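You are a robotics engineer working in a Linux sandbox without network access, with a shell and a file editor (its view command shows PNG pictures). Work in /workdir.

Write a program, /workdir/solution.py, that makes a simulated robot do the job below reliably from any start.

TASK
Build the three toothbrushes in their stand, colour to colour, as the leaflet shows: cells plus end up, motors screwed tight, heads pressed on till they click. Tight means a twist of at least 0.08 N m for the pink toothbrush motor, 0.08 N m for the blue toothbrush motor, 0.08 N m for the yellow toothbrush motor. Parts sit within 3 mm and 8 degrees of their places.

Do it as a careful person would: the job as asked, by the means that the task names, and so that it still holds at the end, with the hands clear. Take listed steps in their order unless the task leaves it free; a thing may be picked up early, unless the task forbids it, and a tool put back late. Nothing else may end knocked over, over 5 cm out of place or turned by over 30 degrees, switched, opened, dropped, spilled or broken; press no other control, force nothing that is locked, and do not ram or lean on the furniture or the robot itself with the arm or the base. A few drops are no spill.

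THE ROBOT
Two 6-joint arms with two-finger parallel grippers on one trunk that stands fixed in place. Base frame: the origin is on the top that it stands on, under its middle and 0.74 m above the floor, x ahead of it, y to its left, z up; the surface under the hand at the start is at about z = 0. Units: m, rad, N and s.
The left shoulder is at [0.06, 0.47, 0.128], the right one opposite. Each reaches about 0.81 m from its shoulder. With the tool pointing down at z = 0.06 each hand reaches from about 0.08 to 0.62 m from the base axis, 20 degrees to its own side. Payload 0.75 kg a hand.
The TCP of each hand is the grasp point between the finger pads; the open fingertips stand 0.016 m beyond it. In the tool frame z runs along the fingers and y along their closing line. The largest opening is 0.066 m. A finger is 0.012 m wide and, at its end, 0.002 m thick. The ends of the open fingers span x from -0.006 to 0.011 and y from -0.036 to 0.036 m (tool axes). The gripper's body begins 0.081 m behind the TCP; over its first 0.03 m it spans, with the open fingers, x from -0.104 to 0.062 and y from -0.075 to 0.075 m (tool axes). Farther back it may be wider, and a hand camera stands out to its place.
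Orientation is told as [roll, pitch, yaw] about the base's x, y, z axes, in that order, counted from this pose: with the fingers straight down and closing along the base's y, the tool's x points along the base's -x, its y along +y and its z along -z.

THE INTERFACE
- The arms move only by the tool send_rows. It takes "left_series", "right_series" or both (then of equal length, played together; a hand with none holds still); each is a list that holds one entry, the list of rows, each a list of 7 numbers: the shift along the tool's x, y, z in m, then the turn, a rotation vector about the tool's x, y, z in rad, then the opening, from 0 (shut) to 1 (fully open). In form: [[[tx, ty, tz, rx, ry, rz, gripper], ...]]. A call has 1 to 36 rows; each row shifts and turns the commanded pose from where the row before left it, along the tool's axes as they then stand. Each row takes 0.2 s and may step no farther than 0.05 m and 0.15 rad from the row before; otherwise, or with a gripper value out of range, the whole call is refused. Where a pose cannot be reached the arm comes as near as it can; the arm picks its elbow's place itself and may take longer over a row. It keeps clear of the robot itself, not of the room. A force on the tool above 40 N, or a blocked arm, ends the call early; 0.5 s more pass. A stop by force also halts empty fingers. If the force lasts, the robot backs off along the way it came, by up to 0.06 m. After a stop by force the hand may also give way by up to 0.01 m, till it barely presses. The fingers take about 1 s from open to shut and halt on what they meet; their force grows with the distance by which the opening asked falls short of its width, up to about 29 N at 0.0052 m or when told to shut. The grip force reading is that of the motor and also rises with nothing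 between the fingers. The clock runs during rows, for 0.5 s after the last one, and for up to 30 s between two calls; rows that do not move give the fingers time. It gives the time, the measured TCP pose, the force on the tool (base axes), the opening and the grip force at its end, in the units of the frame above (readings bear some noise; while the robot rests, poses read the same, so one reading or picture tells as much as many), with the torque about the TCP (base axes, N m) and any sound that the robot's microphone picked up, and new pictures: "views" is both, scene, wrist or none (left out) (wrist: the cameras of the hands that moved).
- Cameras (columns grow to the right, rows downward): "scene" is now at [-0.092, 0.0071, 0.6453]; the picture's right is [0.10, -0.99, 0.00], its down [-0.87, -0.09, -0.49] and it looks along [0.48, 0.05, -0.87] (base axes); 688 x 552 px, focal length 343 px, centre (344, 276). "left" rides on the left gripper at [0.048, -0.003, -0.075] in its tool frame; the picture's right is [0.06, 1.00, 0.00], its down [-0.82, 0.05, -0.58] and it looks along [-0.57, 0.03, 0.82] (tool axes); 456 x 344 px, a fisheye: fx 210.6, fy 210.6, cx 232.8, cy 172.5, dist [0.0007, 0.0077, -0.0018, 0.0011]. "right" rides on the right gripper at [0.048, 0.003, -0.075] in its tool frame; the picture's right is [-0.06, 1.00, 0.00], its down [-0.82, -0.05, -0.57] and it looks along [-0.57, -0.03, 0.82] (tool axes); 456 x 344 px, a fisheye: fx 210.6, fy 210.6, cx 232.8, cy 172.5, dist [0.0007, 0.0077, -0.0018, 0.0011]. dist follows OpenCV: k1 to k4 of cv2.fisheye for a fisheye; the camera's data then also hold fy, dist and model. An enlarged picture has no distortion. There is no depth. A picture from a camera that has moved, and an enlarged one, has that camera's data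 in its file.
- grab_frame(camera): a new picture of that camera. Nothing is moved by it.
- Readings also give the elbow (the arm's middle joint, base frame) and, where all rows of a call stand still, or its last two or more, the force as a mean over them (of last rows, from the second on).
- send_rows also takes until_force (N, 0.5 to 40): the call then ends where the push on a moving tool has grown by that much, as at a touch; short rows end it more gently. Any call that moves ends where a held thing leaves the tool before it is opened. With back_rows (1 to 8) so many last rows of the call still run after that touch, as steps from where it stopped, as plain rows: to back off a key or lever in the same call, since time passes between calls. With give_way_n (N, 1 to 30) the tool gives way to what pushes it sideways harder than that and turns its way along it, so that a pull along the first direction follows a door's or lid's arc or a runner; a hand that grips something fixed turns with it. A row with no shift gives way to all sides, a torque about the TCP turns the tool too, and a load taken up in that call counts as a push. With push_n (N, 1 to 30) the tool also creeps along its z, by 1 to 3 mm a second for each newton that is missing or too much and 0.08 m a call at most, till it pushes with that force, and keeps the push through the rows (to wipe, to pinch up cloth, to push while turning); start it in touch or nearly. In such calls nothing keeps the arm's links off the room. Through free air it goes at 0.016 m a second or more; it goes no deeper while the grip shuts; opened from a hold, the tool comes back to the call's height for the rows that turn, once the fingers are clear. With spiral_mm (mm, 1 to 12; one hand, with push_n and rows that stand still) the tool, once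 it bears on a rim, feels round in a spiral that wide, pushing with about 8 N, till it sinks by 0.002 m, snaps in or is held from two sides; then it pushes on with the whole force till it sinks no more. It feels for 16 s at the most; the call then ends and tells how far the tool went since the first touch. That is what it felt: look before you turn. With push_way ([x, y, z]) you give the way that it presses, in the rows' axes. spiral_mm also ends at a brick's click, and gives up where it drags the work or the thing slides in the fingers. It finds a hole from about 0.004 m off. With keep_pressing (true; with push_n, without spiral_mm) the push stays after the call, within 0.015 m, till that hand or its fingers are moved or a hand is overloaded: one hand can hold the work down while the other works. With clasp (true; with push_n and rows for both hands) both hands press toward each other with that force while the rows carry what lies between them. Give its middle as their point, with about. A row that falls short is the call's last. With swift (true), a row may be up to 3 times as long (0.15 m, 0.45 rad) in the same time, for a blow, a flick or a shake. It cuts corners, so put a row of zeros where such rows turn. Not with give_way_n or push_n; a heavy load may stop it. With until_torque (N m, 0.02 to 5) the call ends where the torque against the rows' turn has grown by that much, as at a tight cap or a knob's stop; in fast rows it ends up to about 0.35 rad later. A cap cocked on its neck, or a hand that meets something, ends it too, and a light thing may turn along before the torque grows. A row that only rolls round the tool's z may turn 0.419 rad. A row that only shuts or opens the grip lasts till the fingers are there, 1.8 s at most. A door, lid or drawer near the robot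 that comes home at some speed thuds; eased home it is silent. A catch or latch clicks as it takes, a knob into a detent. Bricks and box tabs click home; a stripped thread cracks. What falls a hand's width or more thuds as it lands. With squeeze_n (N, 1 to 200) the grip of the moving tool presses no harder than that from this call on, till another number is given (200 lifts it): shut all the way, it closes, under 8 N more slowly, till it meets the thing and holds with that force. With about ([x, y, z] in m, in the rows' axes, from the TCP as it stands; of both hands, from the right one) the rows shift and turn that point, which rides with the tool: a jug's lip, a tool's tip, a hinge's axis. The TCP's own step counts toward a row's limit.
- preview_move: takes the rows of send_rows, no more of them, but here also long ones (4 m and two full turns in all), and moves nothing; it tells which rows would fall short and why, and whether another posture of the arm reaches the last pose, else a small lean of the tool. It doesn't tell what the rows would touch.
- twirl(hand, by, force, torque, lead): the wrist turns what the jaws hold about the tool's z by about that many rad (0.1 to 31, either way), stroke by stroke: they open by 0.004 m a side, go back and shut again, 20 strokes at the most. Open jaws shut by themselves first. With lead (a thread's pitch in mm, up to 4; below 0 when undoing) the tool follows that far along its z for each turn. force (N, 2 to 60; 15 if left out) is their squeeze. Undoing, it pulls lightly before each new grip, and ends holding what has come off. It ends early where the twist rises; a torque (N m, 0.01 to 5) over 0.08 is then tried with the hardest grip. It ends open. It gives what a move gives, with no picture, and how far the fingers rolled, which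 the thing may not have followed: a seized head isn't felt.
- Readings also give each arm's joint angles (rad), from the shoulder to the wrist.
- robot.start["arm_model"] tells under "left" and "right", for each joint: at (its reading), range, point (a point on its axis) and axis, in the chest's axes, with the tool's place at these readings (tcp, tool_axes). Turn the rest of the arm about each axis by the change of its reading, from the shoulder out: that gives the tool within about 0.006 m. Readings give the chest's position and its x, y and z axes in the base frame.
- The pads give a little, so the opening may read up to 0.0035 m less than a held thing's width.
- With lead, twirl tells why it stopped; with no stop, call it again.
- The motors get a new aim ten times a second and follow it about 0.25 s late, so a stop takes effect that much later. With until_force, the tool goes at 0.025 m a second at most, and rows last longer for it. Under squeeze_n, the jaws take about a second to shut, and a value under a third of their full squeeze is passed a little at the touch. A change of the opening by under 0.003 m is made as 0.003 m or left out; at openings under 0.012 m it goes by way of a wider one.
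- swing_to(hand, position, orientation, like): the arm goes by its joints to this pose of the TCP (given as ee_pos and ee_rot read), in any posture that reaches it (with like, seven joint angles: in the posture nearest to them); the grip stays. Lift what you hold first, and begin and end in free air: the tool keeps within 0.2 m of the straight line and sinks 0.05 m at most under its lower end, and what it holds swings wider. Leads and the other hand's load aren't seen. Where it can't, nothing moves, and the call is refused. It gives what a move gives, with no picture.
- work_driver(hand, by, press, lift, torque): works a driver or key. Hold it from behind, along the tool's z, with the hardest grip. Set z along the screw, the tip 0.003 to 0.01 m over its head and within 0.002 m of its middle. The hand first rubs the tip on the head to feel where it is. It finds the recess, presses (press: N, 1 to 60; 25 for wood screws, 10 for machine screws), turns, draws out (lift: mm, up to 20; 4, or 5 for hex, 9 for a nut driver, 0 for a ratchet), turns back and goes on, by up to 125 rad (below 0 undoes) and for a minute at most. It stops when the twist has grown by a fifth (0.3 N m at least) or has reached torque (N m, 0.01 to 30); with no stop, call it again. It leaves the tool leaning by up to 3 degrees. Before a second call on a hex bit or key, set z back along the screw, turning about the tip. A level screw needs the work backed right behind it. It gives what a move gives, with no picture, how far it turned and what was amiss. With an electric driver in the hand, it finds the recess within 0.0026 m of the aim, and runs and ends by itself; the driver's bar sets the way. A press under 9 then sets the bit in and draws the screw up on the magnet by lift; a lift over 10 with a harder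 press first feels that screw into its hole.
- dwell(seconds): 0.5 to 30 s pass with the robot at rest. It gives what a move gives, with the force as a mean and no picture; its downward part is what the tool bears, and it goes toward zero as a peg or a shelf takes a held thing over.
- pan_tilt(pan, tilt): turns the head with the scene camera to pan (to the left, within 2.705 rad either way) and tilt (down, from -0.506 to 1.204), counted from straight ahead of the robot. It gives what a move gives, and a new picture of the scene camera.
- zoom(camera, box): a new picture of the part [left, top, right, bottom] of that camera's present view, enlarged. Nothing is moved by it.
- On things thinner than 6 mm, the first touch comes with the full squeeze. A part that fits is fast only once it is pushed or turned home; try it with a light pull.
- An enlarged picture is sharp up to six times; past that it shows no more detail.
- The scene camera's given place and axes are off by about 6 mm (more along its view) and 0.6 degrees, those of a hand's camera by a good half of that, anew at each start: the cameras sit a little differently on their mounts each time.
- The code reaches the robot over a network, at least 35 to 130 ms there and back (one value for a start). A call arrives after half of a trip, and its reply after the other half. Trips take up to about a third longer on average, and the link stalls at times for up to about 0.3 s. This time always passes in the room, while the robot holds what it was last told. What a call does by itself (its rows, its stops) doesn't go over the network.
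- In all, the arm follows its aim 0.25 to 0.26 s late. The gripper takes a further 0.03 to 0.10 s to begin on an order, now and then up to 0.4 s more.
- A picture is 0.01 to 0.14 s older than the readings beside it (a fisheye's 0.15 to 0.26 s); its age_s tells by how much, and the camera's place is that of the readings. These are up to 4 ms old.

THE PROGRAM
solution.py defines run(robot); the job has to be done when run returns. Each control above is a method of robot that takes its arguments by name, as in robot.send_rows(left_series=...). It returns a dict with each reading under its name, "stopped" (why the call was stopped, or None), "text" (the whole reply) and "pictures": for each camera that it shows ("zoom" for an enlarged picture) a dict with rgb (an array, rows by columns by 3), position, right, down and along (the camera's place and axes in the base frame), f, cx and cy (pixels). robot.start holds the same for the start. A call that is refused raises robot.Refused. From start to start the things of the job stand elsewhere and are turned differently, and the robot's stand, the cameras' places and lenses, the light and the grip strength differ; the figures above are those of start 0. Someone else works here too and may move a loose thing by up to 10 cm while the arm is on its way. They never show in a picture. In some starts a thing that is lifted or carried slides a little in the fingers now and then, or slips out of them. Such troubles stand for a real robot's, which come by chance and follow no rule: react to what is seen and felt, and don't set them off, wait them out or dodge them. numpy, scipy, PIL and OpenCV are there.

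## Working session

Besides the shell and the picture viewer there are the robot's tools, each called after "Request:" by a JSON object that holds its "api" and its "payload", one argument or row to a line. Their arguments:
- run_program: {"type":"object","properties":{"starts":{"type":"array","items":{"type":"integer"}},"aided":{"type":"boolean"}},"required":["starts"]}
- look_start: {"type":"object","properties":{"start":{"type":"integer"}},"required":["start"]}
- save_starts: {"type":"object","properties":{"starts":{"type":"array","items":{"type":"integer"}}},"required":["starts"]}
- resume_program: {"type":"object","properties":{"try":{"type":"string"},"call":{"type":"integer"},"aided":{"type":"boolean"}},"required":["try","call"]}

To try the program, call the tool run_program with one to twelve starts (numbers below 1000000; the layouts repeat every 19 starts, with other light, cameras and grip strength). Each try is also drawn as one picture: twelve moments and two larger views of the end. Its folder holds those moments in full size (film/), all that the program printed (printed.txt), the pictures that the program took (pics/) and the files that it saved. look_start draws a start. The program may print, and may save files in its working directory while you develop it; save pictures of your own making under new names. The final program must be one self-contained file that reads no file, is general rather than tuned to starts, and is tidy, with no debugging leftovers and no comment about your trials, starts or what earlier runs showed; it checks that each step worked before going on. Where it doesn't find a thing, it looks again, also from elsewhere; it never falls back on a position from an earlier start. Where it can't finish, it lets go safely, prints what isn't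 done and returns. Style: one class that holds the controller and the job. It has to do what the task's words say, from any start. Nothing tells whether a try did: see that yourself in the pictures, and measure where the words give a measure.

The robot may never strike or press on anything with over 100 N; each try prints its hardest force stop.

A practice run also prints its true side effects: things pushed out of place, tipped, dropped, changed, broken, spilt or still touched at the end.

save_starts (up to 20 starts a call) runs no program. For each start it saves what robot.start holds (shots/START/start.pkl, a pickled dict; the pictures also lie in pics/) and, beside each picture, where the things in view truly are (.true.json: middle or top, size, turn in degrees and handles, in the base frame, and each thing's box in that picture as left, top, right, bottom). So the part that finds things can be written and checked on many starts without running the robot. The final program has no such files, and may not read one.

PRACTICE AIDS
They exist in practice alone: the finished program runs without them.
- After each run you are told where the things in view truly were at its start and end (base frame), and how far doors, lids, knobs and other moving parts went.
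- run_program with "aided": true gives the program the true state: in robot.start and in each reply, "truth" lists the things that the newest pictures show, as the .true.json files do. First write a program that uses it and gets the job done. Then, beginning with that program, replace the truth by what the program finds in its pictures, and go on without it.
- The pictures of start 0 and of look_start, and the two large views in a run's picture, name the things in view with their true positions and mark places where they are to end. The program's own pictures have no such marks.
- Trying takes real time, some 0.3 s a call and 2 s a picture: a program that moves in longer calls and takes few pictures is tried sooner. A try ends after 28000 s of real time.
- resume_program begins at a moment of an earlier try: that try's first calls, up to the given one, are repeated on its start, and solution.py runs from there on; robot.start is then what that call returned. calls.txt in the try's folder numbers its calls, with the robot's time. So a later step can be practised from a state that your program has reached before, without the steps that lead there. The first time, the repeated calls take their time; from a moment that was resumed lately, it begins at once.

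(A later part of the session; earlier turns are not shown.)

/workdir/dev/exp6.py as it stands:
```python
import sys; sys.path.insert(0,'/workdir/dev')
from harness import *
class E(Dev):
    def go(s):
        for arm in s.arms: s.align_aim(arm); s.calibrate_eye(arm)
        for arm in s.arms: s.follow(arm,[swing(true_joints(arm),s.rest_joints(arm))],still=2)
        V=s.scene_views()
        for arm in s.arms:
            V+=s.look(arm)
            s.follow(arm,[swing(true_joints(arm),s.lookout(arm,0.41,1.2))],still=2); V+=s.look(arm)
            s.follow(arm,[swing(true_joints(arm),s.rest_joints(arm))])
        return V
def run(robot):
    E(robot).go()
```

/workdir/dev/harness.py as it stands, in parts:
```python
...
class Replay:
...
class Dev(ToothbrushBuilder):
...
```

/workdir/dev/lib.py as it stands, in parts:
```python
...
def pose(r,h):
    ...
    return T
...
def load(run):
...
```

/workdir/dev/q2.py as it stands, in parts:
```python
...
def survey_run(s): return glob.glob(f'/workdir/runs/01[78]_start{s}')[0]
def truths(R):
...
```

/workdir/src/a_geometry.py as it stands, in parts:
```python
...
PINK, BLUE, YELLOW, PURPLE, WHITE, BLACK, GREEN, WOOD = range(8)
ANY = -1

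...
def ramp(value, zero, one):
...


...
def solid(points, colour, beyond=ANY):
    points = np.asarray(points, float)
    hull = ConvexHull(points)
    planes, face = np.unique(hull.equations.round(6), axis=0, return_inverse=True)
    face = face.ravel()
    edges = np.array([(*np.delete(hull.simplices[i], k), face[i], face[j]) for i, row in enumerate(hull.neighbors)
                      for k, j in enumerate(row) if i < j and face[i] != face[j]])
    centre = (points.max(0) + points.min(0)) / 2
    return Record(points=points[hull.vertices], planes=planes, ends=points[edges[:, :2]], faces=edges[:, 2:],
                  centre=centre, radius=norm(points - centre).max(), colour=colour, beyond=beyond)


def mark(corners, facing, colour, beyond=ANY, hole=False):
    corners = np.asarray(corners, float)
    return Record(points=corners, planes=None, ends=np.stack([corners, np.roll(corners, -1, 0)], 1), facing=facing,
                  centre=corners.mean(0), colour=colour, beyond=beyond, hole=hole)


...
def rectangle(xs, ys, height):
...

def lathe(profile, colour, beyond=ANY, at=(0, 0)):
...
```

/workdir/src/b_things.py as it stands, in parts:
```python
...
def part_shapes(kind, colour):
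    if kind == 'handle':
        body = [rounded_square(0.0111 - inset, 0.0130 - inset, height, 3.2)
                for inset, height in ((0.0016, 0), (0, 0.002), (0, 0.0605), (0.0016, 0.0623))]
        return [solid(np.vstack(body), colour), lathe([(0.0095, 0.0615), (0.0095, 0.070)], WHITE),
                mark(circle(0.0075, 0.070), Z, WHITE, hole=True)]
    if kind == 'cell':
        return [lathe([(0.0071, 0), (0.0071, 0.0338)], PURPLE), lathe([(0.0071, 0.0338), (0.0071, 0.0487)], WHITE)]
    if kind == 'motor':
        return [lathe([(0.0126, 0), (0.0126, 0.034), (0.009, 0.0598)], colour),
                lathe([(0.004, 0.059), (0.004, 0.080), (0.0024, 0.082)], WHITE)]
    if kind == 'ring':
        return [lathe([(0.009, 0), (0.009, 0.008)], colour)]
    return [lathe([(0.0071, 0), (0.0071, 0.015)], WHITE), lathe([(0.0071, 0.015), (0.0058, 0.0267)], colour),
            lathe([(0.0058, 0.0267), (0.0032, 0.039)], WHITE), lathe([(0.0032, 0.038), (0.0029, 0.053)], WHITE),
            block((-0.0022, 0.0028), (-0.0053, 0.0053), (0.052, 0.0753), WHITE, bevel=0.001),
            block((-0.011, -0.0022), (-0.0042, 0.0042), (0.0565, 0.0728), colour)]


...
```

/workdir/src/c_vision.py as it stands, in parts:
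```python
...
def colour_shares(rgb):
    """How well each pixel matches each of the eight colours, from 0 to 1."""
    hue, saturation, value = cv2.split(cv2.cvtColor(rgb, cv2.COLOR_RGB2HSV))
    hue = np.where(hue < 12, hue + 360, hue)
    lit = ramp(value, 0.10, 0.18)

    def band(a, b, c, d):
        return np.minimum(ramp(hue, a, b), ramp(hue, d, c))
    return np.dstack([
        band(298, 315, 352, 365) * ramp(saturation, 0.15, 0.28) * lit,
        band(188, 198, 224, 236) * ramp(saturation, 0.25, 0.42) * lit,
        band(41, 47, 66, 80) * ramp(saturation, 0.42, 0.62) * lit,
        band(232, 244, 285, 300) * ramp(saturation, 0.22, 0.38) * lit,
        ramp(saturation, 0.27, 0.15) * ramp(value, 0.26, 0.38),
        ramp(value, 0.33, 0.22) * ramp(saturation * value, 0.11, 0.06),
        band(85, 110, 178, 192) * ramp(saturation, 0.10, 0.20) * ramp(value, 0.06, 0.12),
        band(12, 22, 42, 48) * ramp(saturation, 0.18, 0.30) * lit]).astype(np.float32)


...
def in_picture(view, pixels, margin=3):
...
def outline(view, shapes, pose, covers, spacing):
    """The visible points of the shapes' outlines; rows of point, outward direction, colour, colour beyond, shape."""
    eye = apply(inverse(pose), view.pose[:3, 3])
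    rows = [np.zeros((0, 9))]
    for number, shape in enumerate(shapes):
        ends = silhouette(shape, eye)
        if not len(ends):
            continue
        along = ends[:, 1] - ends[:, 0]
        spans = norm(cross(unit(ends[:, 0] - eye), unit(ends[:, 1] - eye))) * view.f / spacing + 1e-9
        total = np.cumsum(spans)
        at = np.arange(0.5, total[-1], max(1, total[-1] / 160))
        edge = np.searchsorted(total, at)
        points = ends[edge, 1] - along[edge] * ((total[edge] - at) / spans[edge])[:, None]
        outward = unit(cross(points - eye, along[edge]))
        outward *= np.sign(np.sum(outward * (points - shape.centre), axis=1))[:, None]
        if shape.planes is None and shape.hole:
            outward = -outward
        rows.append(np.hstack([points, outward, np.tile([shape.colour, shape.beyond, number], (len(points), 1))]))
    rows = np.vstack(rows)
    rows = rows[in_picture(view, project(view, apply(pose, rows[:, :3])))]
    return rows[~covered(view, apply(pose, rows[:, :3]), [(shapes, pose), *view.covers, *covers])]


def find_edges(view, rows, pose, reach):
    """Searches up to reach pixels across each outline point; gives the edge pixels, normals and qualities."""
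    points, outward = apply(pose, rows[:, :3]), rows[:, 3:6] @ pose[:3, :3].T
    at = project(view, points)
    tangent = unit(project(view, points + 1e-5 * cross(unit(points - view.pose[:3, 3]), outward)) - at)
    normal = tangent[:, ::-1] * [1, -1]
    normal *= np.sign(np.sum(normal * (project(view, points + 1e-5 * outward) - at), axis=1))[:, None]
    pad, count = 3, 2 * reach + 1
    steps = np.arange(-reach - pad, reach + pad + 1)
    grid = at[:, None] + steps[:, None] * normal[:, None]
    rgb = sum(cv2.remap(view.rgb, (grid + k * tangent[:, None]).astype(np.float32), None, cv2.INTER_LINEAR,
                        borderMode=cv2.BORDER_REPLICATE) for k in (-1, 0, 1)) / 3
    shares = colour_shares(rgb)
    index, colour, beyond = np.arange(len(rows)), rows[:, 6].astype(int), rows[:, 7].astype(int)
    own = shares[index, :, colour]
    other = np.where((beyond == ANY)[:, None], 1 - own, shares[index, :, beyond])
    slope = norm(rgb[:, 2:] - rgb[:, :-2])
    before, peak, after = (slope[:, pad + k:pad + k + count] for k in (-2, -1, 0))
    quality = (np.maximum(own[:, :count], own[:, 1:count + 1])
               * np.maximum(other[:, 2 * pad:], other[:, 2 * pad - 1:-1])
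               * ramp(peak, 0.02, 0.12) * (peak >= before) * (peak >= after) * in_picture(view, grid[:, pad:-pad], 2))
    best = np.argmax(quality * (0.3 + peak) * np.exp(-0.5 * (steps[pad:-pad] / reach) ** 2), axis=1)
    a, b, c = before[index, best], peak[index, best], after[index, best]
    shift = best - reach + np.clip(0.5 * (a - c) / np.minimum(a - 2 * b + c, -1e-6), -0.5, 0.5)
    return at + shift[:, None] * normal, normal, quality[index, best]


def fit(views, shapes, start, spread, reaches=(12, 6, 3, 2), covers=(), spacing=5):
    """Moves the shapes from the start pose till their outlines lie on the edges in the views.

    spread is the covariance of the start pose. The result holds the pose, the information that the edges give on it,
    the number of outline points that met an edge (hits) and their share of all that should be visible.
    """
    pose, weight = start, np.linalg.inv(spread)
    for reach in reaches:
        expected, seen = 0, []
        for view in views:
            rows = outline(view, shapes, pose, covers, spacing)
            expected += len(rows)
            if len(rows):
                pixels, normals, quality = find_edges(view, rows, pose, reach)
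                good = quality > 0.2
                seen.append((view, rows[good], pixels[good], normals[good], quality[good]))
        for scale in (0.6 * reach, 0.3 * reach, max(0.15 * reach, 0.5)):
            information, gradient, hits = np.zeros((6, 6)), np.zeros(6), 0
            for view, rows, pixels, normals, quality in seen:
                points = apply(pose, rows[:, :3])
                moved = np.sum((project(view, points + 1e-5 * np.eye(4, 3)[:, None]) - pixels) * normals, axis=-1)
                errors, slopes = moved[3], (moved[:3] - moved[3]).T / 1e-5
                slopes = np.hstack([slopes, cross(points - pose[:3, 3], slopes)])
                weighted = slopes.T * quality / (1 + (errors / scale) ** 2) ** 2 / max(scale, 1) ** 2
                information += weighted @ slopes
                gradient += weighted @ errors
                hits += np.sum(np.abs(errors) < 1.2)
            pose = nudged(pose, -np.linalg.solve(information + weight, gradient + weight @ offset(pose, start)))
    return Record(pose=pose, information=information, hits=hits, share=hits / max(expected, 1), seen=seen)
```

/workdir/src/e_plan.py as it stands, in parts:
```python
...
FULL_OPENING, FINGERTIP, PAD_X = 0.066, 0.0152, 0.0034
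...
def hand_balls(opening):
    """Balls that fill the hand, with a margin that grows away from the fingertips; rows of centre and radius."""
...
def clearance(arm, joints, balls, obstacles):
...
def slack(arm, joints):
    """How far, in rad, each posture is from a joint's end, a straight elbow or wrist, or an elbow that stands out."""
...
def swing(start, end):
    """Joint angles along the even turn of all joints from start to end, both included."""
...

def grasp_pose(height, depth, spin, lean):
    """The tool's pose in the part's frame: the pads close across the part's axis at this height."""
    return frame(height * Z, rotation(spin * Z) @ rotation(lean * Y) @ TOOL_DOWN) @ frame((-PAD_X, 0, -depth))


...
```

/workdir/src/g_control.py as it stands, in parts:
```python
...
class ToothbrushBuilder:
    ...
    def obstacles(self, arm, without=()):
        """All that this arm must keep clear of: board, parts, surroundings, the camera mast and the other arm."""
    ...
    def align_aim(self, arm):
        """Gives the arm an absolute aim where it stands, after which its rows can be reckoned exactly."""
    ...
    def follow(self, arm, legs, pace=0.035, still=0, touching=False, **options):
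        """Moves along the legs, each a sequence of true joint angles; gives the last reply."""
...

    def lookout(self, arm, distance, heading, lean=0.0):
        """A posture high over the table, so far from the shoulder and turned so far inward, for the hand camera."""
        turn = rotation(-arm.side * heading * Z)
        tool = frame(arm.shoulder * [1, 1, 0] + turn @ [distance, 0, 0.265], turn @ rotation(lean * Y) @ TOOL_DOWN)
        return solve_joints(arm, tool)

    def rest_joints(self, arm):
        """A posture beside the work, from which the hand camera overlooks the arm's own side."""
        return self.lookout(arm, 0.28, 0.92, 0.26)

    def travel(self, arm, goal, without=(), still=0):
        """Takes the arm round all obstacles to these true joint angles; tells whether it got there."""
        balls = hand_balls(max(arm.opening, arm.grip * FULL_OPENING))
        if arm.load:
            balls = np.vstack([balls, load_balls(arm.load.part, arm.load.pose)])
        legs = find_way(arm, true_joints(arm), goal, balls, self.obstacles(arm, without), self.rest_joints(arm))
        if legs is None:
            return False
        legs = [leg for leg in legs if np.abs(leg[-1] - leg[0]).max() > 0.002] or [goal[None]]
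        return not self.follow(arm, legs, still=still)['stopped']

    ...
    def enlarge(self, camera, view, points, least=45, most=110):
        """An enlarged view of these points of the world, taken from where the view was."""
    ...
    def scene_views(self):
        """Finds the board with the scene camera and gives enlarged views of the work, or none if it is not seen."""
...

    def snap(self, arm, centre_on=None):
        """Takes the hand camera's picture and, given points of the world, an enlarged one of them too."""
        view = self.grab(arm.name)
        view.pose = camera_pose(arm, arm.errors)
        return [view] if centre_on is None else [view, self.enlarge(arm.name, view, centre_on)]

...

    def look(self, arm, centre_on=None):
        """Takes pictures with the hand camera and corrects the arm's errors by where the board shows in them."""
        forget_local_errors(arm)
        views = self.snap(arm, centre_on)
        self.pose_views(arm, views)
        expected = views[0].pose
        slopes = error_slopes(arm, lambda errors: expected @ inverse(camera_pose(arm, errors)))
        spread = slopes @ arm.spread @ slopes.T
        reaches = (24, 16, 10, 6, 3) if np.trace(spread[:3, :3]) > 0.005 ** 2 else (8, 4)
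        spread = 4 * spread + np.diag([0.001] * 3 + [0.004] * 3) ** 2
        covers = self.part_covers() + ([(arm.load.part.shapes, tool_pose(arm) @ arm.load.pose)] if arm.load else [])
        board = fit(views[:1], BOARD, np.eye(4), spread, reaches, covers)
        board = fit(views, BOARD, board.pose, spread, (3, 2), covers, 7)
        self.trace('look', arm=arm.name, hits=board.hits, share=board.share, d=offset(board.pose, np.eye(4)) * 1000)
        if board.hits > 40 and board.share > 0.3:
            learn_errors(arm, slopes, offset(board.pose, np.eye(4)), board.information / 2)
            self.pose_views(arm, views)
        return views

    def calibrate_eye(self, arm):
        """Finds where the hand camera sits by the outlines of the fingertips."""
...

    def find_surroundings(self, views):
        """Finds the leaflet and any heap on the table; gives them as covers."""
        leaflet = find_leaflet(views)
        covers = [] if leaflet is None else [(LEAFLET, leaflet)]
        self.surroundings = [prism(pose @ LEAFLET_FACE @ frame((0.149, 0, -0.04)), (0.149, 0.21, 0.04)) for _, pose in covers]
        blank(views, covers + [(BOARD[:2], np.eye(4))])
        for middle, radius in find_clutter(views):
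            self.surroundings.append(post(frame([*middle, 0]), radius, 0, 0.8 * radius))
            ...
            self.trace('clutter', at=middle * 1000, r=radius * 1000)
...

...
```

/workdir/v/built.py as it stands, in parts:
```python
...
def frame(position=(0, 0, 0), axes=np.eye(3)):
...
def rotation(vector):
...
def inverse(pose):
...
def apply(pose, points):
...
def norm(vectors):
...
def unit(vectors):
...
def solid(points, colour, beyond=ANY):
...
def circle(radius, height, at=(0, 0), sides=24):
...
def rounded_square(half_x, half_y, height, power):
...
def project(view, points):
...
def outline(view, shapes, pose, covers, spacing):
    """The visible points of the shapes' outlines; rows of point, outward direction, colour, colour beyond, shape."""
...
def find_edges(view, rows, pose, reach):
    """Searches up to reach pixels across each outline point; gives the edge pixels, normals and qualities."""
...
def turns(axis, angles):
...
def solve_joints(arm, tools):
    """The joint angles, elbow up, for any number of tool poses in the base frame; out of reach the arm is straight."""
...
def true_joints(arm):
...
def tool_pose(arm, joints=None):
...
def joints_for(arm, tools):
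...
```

View /workdir/v/s.jpg

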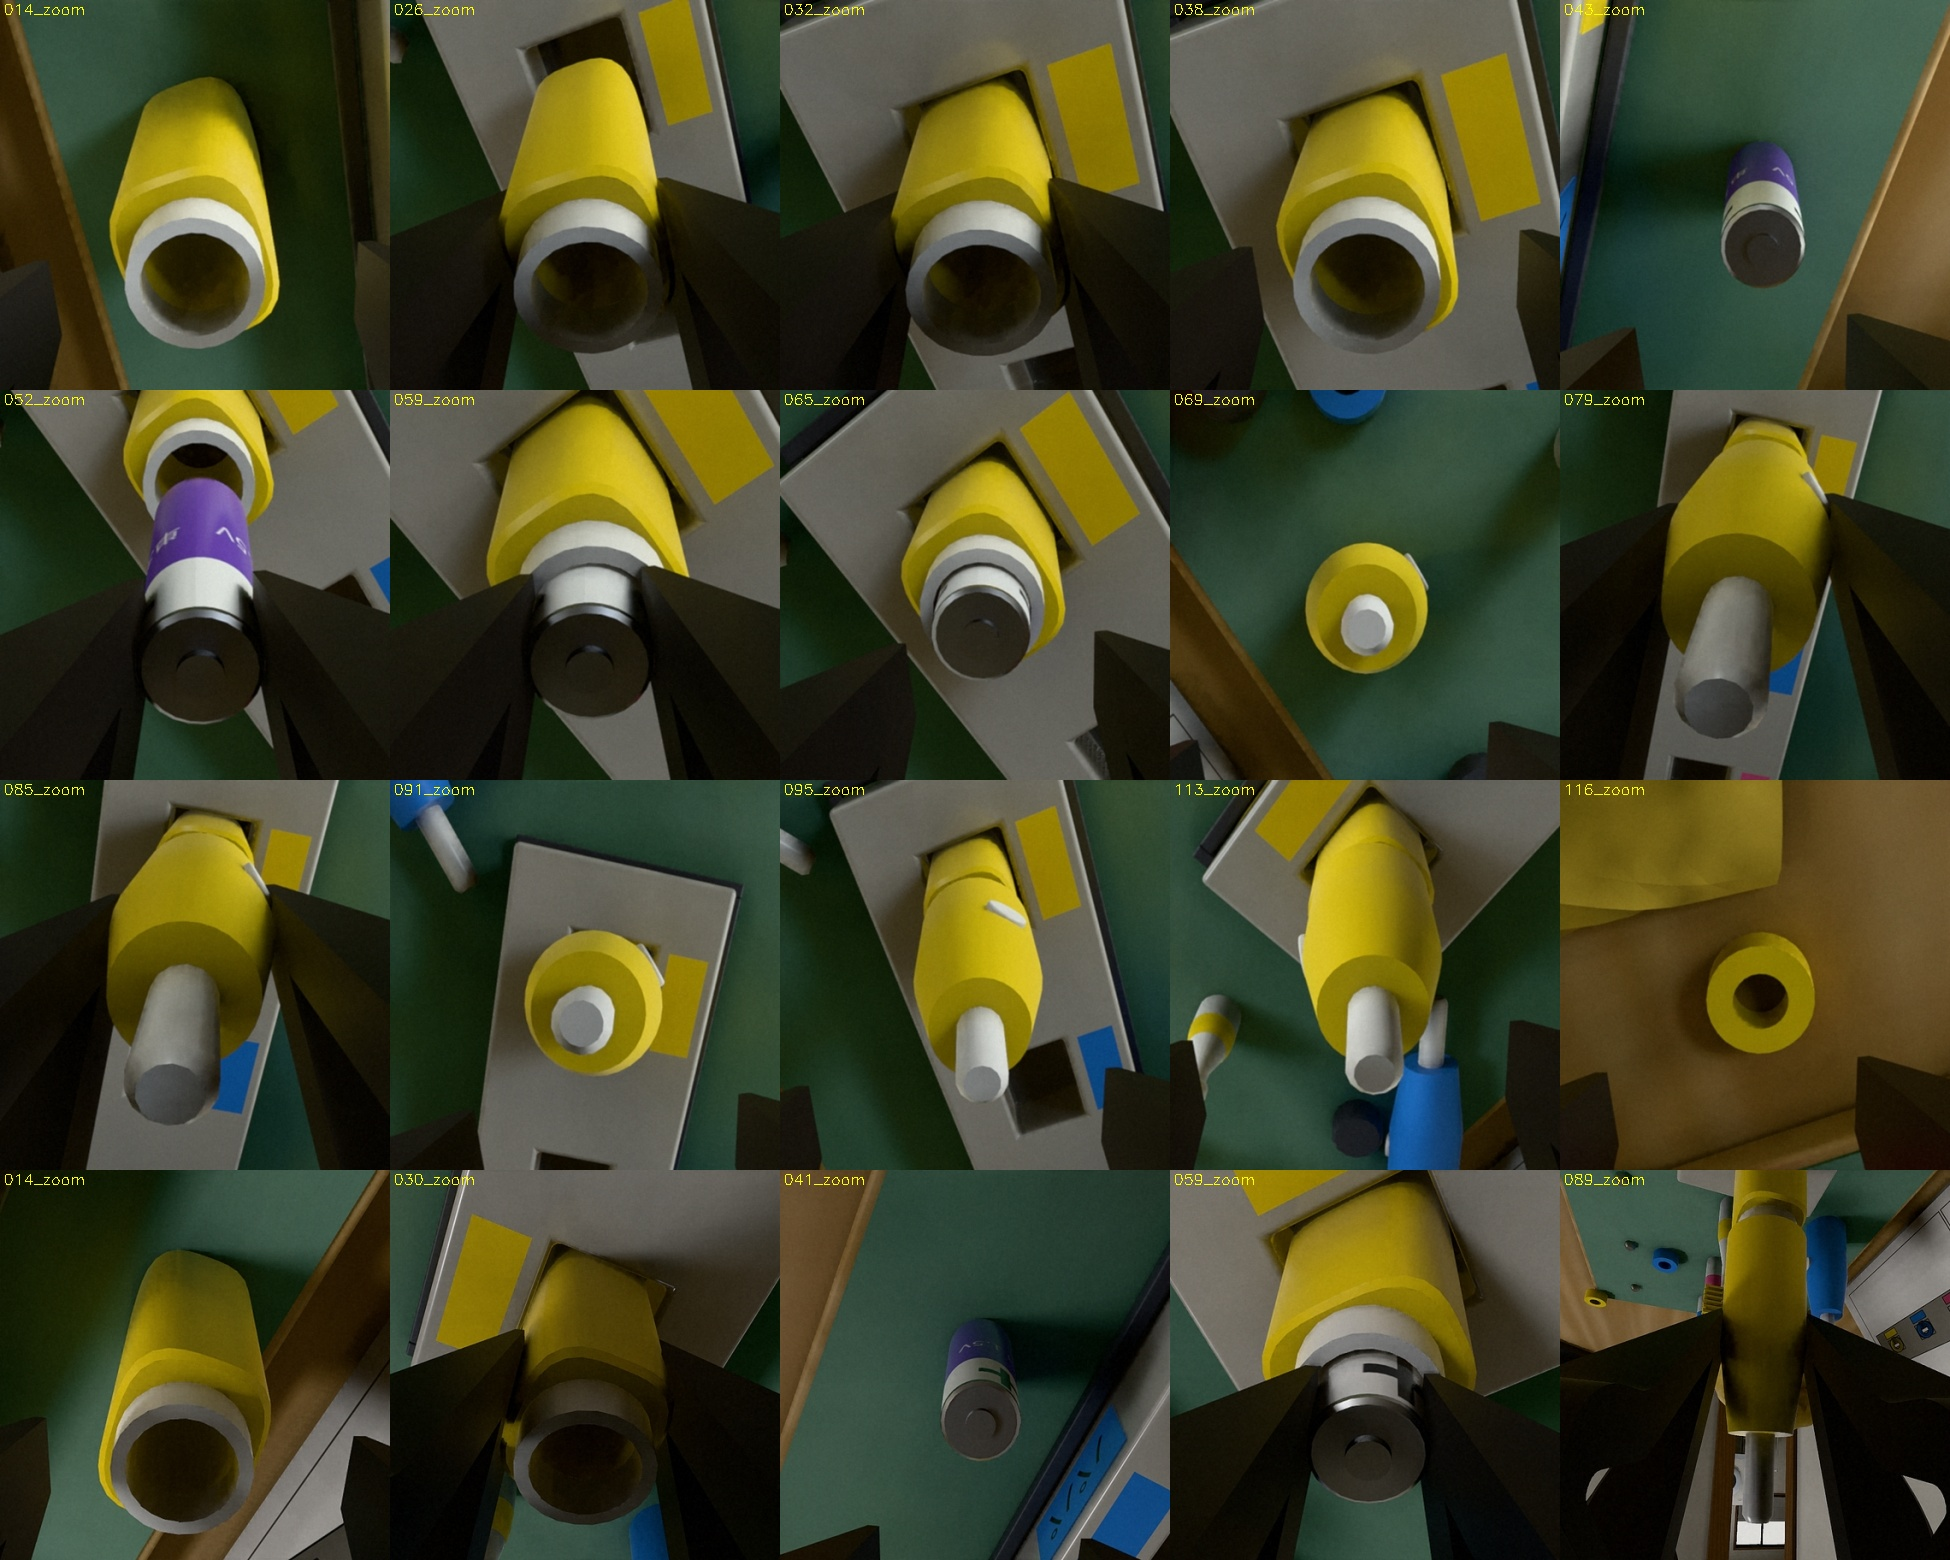

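```bash
cd /workdir && cat > dev/q3.py <<'E'
from q2 import *
os.chdir('/workdir/v')
D={}
for s in range(19):
    R=Replay(survey_run(s)); b=E(R,io.StringIO()); V=b.go(); T,B=truths(R)
    for v in V: v.rgb=v.rgb.astype(np.float16)
    D[s]=(V,T,B,{k:v for k,v in b.__dict__.items() if k not in('robot','log','live','cpu0','last')})
    pickle.dump(D[s],open(f'views_{s}.pkl','wb'))
E
cat > dev/q4.py <<'E'
from q2 import *
os.chdir('/workdir/v')
def getviews(s):
    V,T,B,st=pickle.load(open(f'/workdir/v/views_{s}.pkl','rb'))
    for v in V: v.rgb=v.rgb.astype(np.float32)
    return V,T,B,st
if __name__=='__main__':
  out=[]
  for s in range(19):
    V,T,B,_=getviews(s)
    for t in T:
        if t['name'].endswith('handle') and t['tilt']==0:
            col={'p':PINK,'b':BLUE,'y':YELLOW}[t['name'][0]]; P=frame(apply(inverse(B),t['centre'])-0.035*Z,rotation(np.radians(t['yaw']+90)*Z))
            sh=[solid(np.vstack([circle(.0125,z,sides=96) for z in(0.002,0.06)]),col)]
            for v in V[:3]:
                rows=outline(v,sh,P,[(BOARD,np.eye(4))],2)
                rows=rows[(rows[:,2]>0.012)&(rows[:,2]<0.055)]
                if len(rows)<20: continue
                px,n,q=find_edges(v,rows,P,7); e=np.sum((px-project(v,apply(P,rows[:,:3])))*n,1)*norm(P[:3,3]-v.pose[:3,3])/v.f*np.dot(unit(P[:3,3]-v.pose[:3,3]),v.pose[:3,2])**1.3
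                side=rows[:,3:5]@rows[0,3:5]>0; g=q>0.3
                if (g&side).sum()>6 and (g&~side).sum()>6: out.append((np.degrees(np.arctan2(rows[0,4],rows[0,3]))%180,25+1000*(np.median(e[g&side])+np.median(e[g&~side])),1000*(np.median(e[g&side])-np.median(e[g&~side]))/2,col))
  out=np.array(out); a=np.minimum(out[:,0],180-out[:,0])
  for lo in range(0,90,6):
    m=(a>=lo)&(a<lo+6); sh=rounded_square(.0111,.013,0,3.2)[:,:2]@[np.cos(np.radians(lo+3)),np.sin(np.radians(lo+3))]
    print(lo+3,m.sum(),np.median(out[m,1]).round(1),np.sort(out[m,1]).round(1),'model',round(2000*sh.max(),1))
E
export OMP_NUM_THREADS=1; python3 dev/q3.py && python3 dev/q4.py
```

```text
3 3 22.1 [22.  22.1 22.1] model 22.4
9 7 23.0 [22.1 22.4 22.8 23.  23.1 23.3 23.3] model 23.1
15 5 24.1 [23.6 24.1 24.1 24.4 24.5] model 24.1
21 6 24.3 [24.1 24.1 24.2 24.3 24.3 24.3] model 24.9
27 4 26.2 [25.8 26.2 26.2 26.3] model 25.8
33 3 26.0 [26. 26. 26.] model 26.4
39 4 26.8 [26.7 26.8 26.8 26.9] model 27.1
45 12 27.2 [26.9 27.  27.  27.2 27.2 27.2 27.3 27.3 27.3 27.3 27.7 27.7] model 27.4
51 5 27.6 [27.4 27.5 27.6 27.9 28. ] model 27.7
57 8 27.9 [27.9 27.9 27.9 27.9 27.9 28.  28.  28. ] model 27.8
63 10 27.9 [27.6 27.6 27.6 27.8 27.8 27.9 27.9 27.9 28.  28. ] model 27.6
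69 3 27.0 [26.9 27.  27. ] model 27.5
75 11 27.3 [26.4 26.9 27.  27.  27.2 27.3 27.5 27.6 27.6 27.9 27.9] model 27.1
81 6 26.9 [26.6 26.6 26.9 26.9 26.9 27. ] model 26.6
87 2 26.1 [26.1 26.2] model 26.1
```

```bash
cd /workdir && python3 - <<'E'
def sub(p,*pairs):
    s=open(p).read()
    for a,b in pairs:
        assert a in s,a
        s=s.replace(a,b)
    open(p,'w').write(s)
sub('src/a_geometry.py',("ANY = -1","ANY, SHADE = -1, -2"),
 ("""def mark(corners, facing, colour, beyond=ANY, hole=False):
    corners""",'''def mark(corners, facing, colour, beyond):
    """A flat patch of this colour or, with SHADE beyond, a hole in a face of this colour."""
    corners'''),(", beyond=beyond, hole=hole)",", beyond=beyond)"))
sub('src/b_things.py',("mark(circle(0.0075, 0.070), Z, WHITE, hole=True)","mark(circle(0.0075, 0.070), Z, WHITE, SHADE)"),
 ("return [lathe([(0.009, 0), (0.009, 0.008)], colour)]","return [lathe([(0.009, 0), (0.009, 0.008)], colour), mark(circle(0.0045, 0.008), Z, colour, SHADE),\n                mark(circle(0.0045, 0), -Z, colour, SHADE)]"))
sub('src/c_vision.py',("if shape.planes is None and shape.hole:","if shape.beyond == SHADE:"),
 ("""    other = np.where((beyond == ANY)[:, None], 1 - own, shares[index, :, beyond])
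""","""    other = np.where((beyond < 0)[:, None], 1 - own, shares[index, :, beyond])
    bright = rgb.max(axis=2) + 0.01
    other = np.maximum(other, (beyond == SHADE)[:, None] * ramp(bright.max(axis=1)[:, None] / bright, 1.15, 1.6))
"""),
 ("hits += np.sum(np.abs(errors) < 1.2)","hits += np.sum(np.exp(-errors ** 2 / 2))"),
 ("    pose, weight = start, np.linalg.inv(spread)\n","""    pose, weight = start, np.linalg.inv(spread)
    corners = apply(start, np.vstack([shape.points for shape in shapes]))
    views = [view for view in views if in_picture(view, project(view, corners), -20).any()]
"""),
 ("ramp(value, 0.26, 0.38)","ramp(value, 0.18, 0.30)"))
E
python3 - <<'E'
s=open('/workdir/src/e_plan.py').read()
s=s.replace('''def grasp_pose(''','''def vantage(arm, target, distance, heading, obstacles):
    """The posture from which the hand camera, looking as steeply as it can, sees the target past the fingers, or None."""
    choices = np.array([(lean, turn) for lean in np.arange(0.2, -0.9, -0.2) for turn in np.arange(-1.6, 1.7, 0.4)])
    tools = np.tile(np.eye(4), (len(choices), 1, 1))
    tools[:, :3, :3] = turns(Z, heading + choices[:, 1]) @ turns(Y, choices[:, 0]) @ TOOL_DOWN
    tools[:, :3, 3] = target - tools[:, :3, :3] @ (arm.eye[:3, 3] + distance * rotation(-0.2 * Y) @ Z)
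    joints = joints_for(arm, tools)
    costs = 4 * (choices[:, 0] - 0.2) ** 2 + choices[:, 1] ** 2
    usable = (slack(arm, joints) > 0.05) & (clearance(arm, joints, hand_balls(FULL_OPENING), obstacles) > 0.012)
    return joints[usable][np.argmin(costs[usable])] if usable.any() else None


def grasp_pose(''',1)
open('/workdir/src/e_plan.py','w').write(s)
p='/workdir/src/g_control.py'; s=open(p).read()
old=s[s.index("    def lookout"):s.index("    def travel")]
s=s.replace(old,'''    def rest_joints(self, arm):
        """A posture high beside the work, out of the other arm's and the scene camera's way."""
        turn = rotation(-arm.side * 0.9 * Z)
        return solve_joints(arm, frame(arm.shoulder * [1, 1, 0] + turn @ [0.28, 0, 0.265], turn @ rotation(0.1 * Y) @ TOOL_DOWN))

''')
s=s.replace("    def find_surroundings",'''    def hand_views(self, arm, y):
        """Enlarged views from above of the strip of the work that runs across the board at this y."""
        joints = vantage(arm, np.array([0, y, 0]), 0.35, -arm.side * np.pi / 2, self.obstacles(arm))
        if joints is None or not self.travel(arm, joints, still=2):
            return []
        return self.look(arm, *(rectangle((x - 0.09, x + 0.09), (y - 0.1, y + 0.1), 0.02) for x in (-0.09, 0.09)))[1:]

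    def find_surroundings''')
s=s.replace('''    def snap(self, arm, centre_on=None):
        """Takes the hand camera's picture and, given points of the world, an enlarged one of them too."""''','''    def snap(self, arm, *details):
        """Takes the hand camera's picture and an enlarged one of each detail, a set of points of the world."""''')
s=s.replace("return [view] if centre_on is None else [view, self.enlarge(arm.name, view, centre_on)]","return [view] + [self.enlarge(arm.name, view, points) for points in details]")
s=s.replace("def look(self, arm, centre_on=None):","def look(self, arm, *details):").replace("self.snap(arm, centre_on)","self.snap(arm, *details)")
open(p,'w').write(s)
E
cat > dev/exp6.py <<'E'
import sys; sys.path.insert(0,'/workdir/dev')
from harness import *
class E(Dev):
    def go(s):
        for arm in s.arms: s.align_aim(arm); s.calibrate_eye(arm)
        for arm in s.arms: s.follow(arm,[swing(true_joints(arm),s.rest_joints(arm))],still=2)
        V=s.scene_views()
        for arm,ys in zip(s.arms,((0.29,0.11),(-0.24,-0.07))):
            s.look(arm)
            for y in ys: V+=s.hand_views(arm,y)
            s.travel(arm,s.rest_joints(arm))
        return V
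def run(robot):
    E(robot).go()
E
cp dev/exp6.py solution.py; python3 - <<'E'
import sys; sys.path.insert(0,'/workdir/dev')
from harness import *
os.chdir('/workdir/v')
for k in (2,15):
  b=Dev(Replay(glob.glob(f'/workdir/runs/01[78]_start{k}')[0]),open('/dev/null','w'),pickle.load(open(f'views_{k}.pkl','rb'))[3])
  for a,ys in zip(b.arms,((0.29,0.11),(-0.24,-0.07))):
    for x in b.arms: x.read=b.rest_joints(x)
    for y in ys:
        q=vantage(a,np.array([0,y,0]),0.35,-a.side*np.pi/2,b.obstacles(a)); print(k,y,q,q is not None and (tool_pose(a,q)[:3,3],tool_pose(a,q)[:3,2]))
E
```

```text
2 0.29 [ 1.1932 -0.1717  1.6354 -0.0929  1.8598 -0.4155] (array([0.0025, 0.2582, 0.2671]), array([ 0.    ,  0.1987, -0.9801]))
2 0.11 [ 1.2803  0.1072  1.294  -0.0124  1.7397 -0.3133] (array([0.0025, 0.1319, 0.2681]), array([-0.,  0., -1.]))
2 -0.24 [ 1.175  -0.1866  1.6552 -0.0965  1.8539 -0.425 ] (array([ 0.0029, -0.2081,  0.2669]), array([-0.    , -0.1987, -0.9801]))
2 -0.07 [ 1.3789  0.3588  0.9576 -0.139   1.988  -0.6488] (array([-0.0097, -0.0395,  0.2669]), array([ 0.0774, -0.183 , -0.9801]))
15 0.29 [ 0.7027 -0.2273  1.6962 -0.1646  1.7959 -0.9037] (array([0.003 , 0.2576, 0.2668]), array([ 0.    ,  0.1987, -0.9801]))
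15 0.11 [ 1.0329  0.254   1.1148 -0.1192  1.9415 -0.5804] (array([0.003 , 0.0776, 0.2668]), array([ 0.    ,  0.1987, -0.9801]))
15 -0.24 [ 1.0174  0.2321  1.1411 -0.1084  1.9371 -0.5609] (array([ 0.0026, -0.208 ,  0.2672]), array([ 0.    , -0.1987, -0.9801]))
15 -0.07 [ 1.0968  0.591   0.5452 -0.0007  2.0032 -0.4517] (array([ 0.0026, -0.0918,  0.2683]), array([ 0.,  0., -1.]))
```

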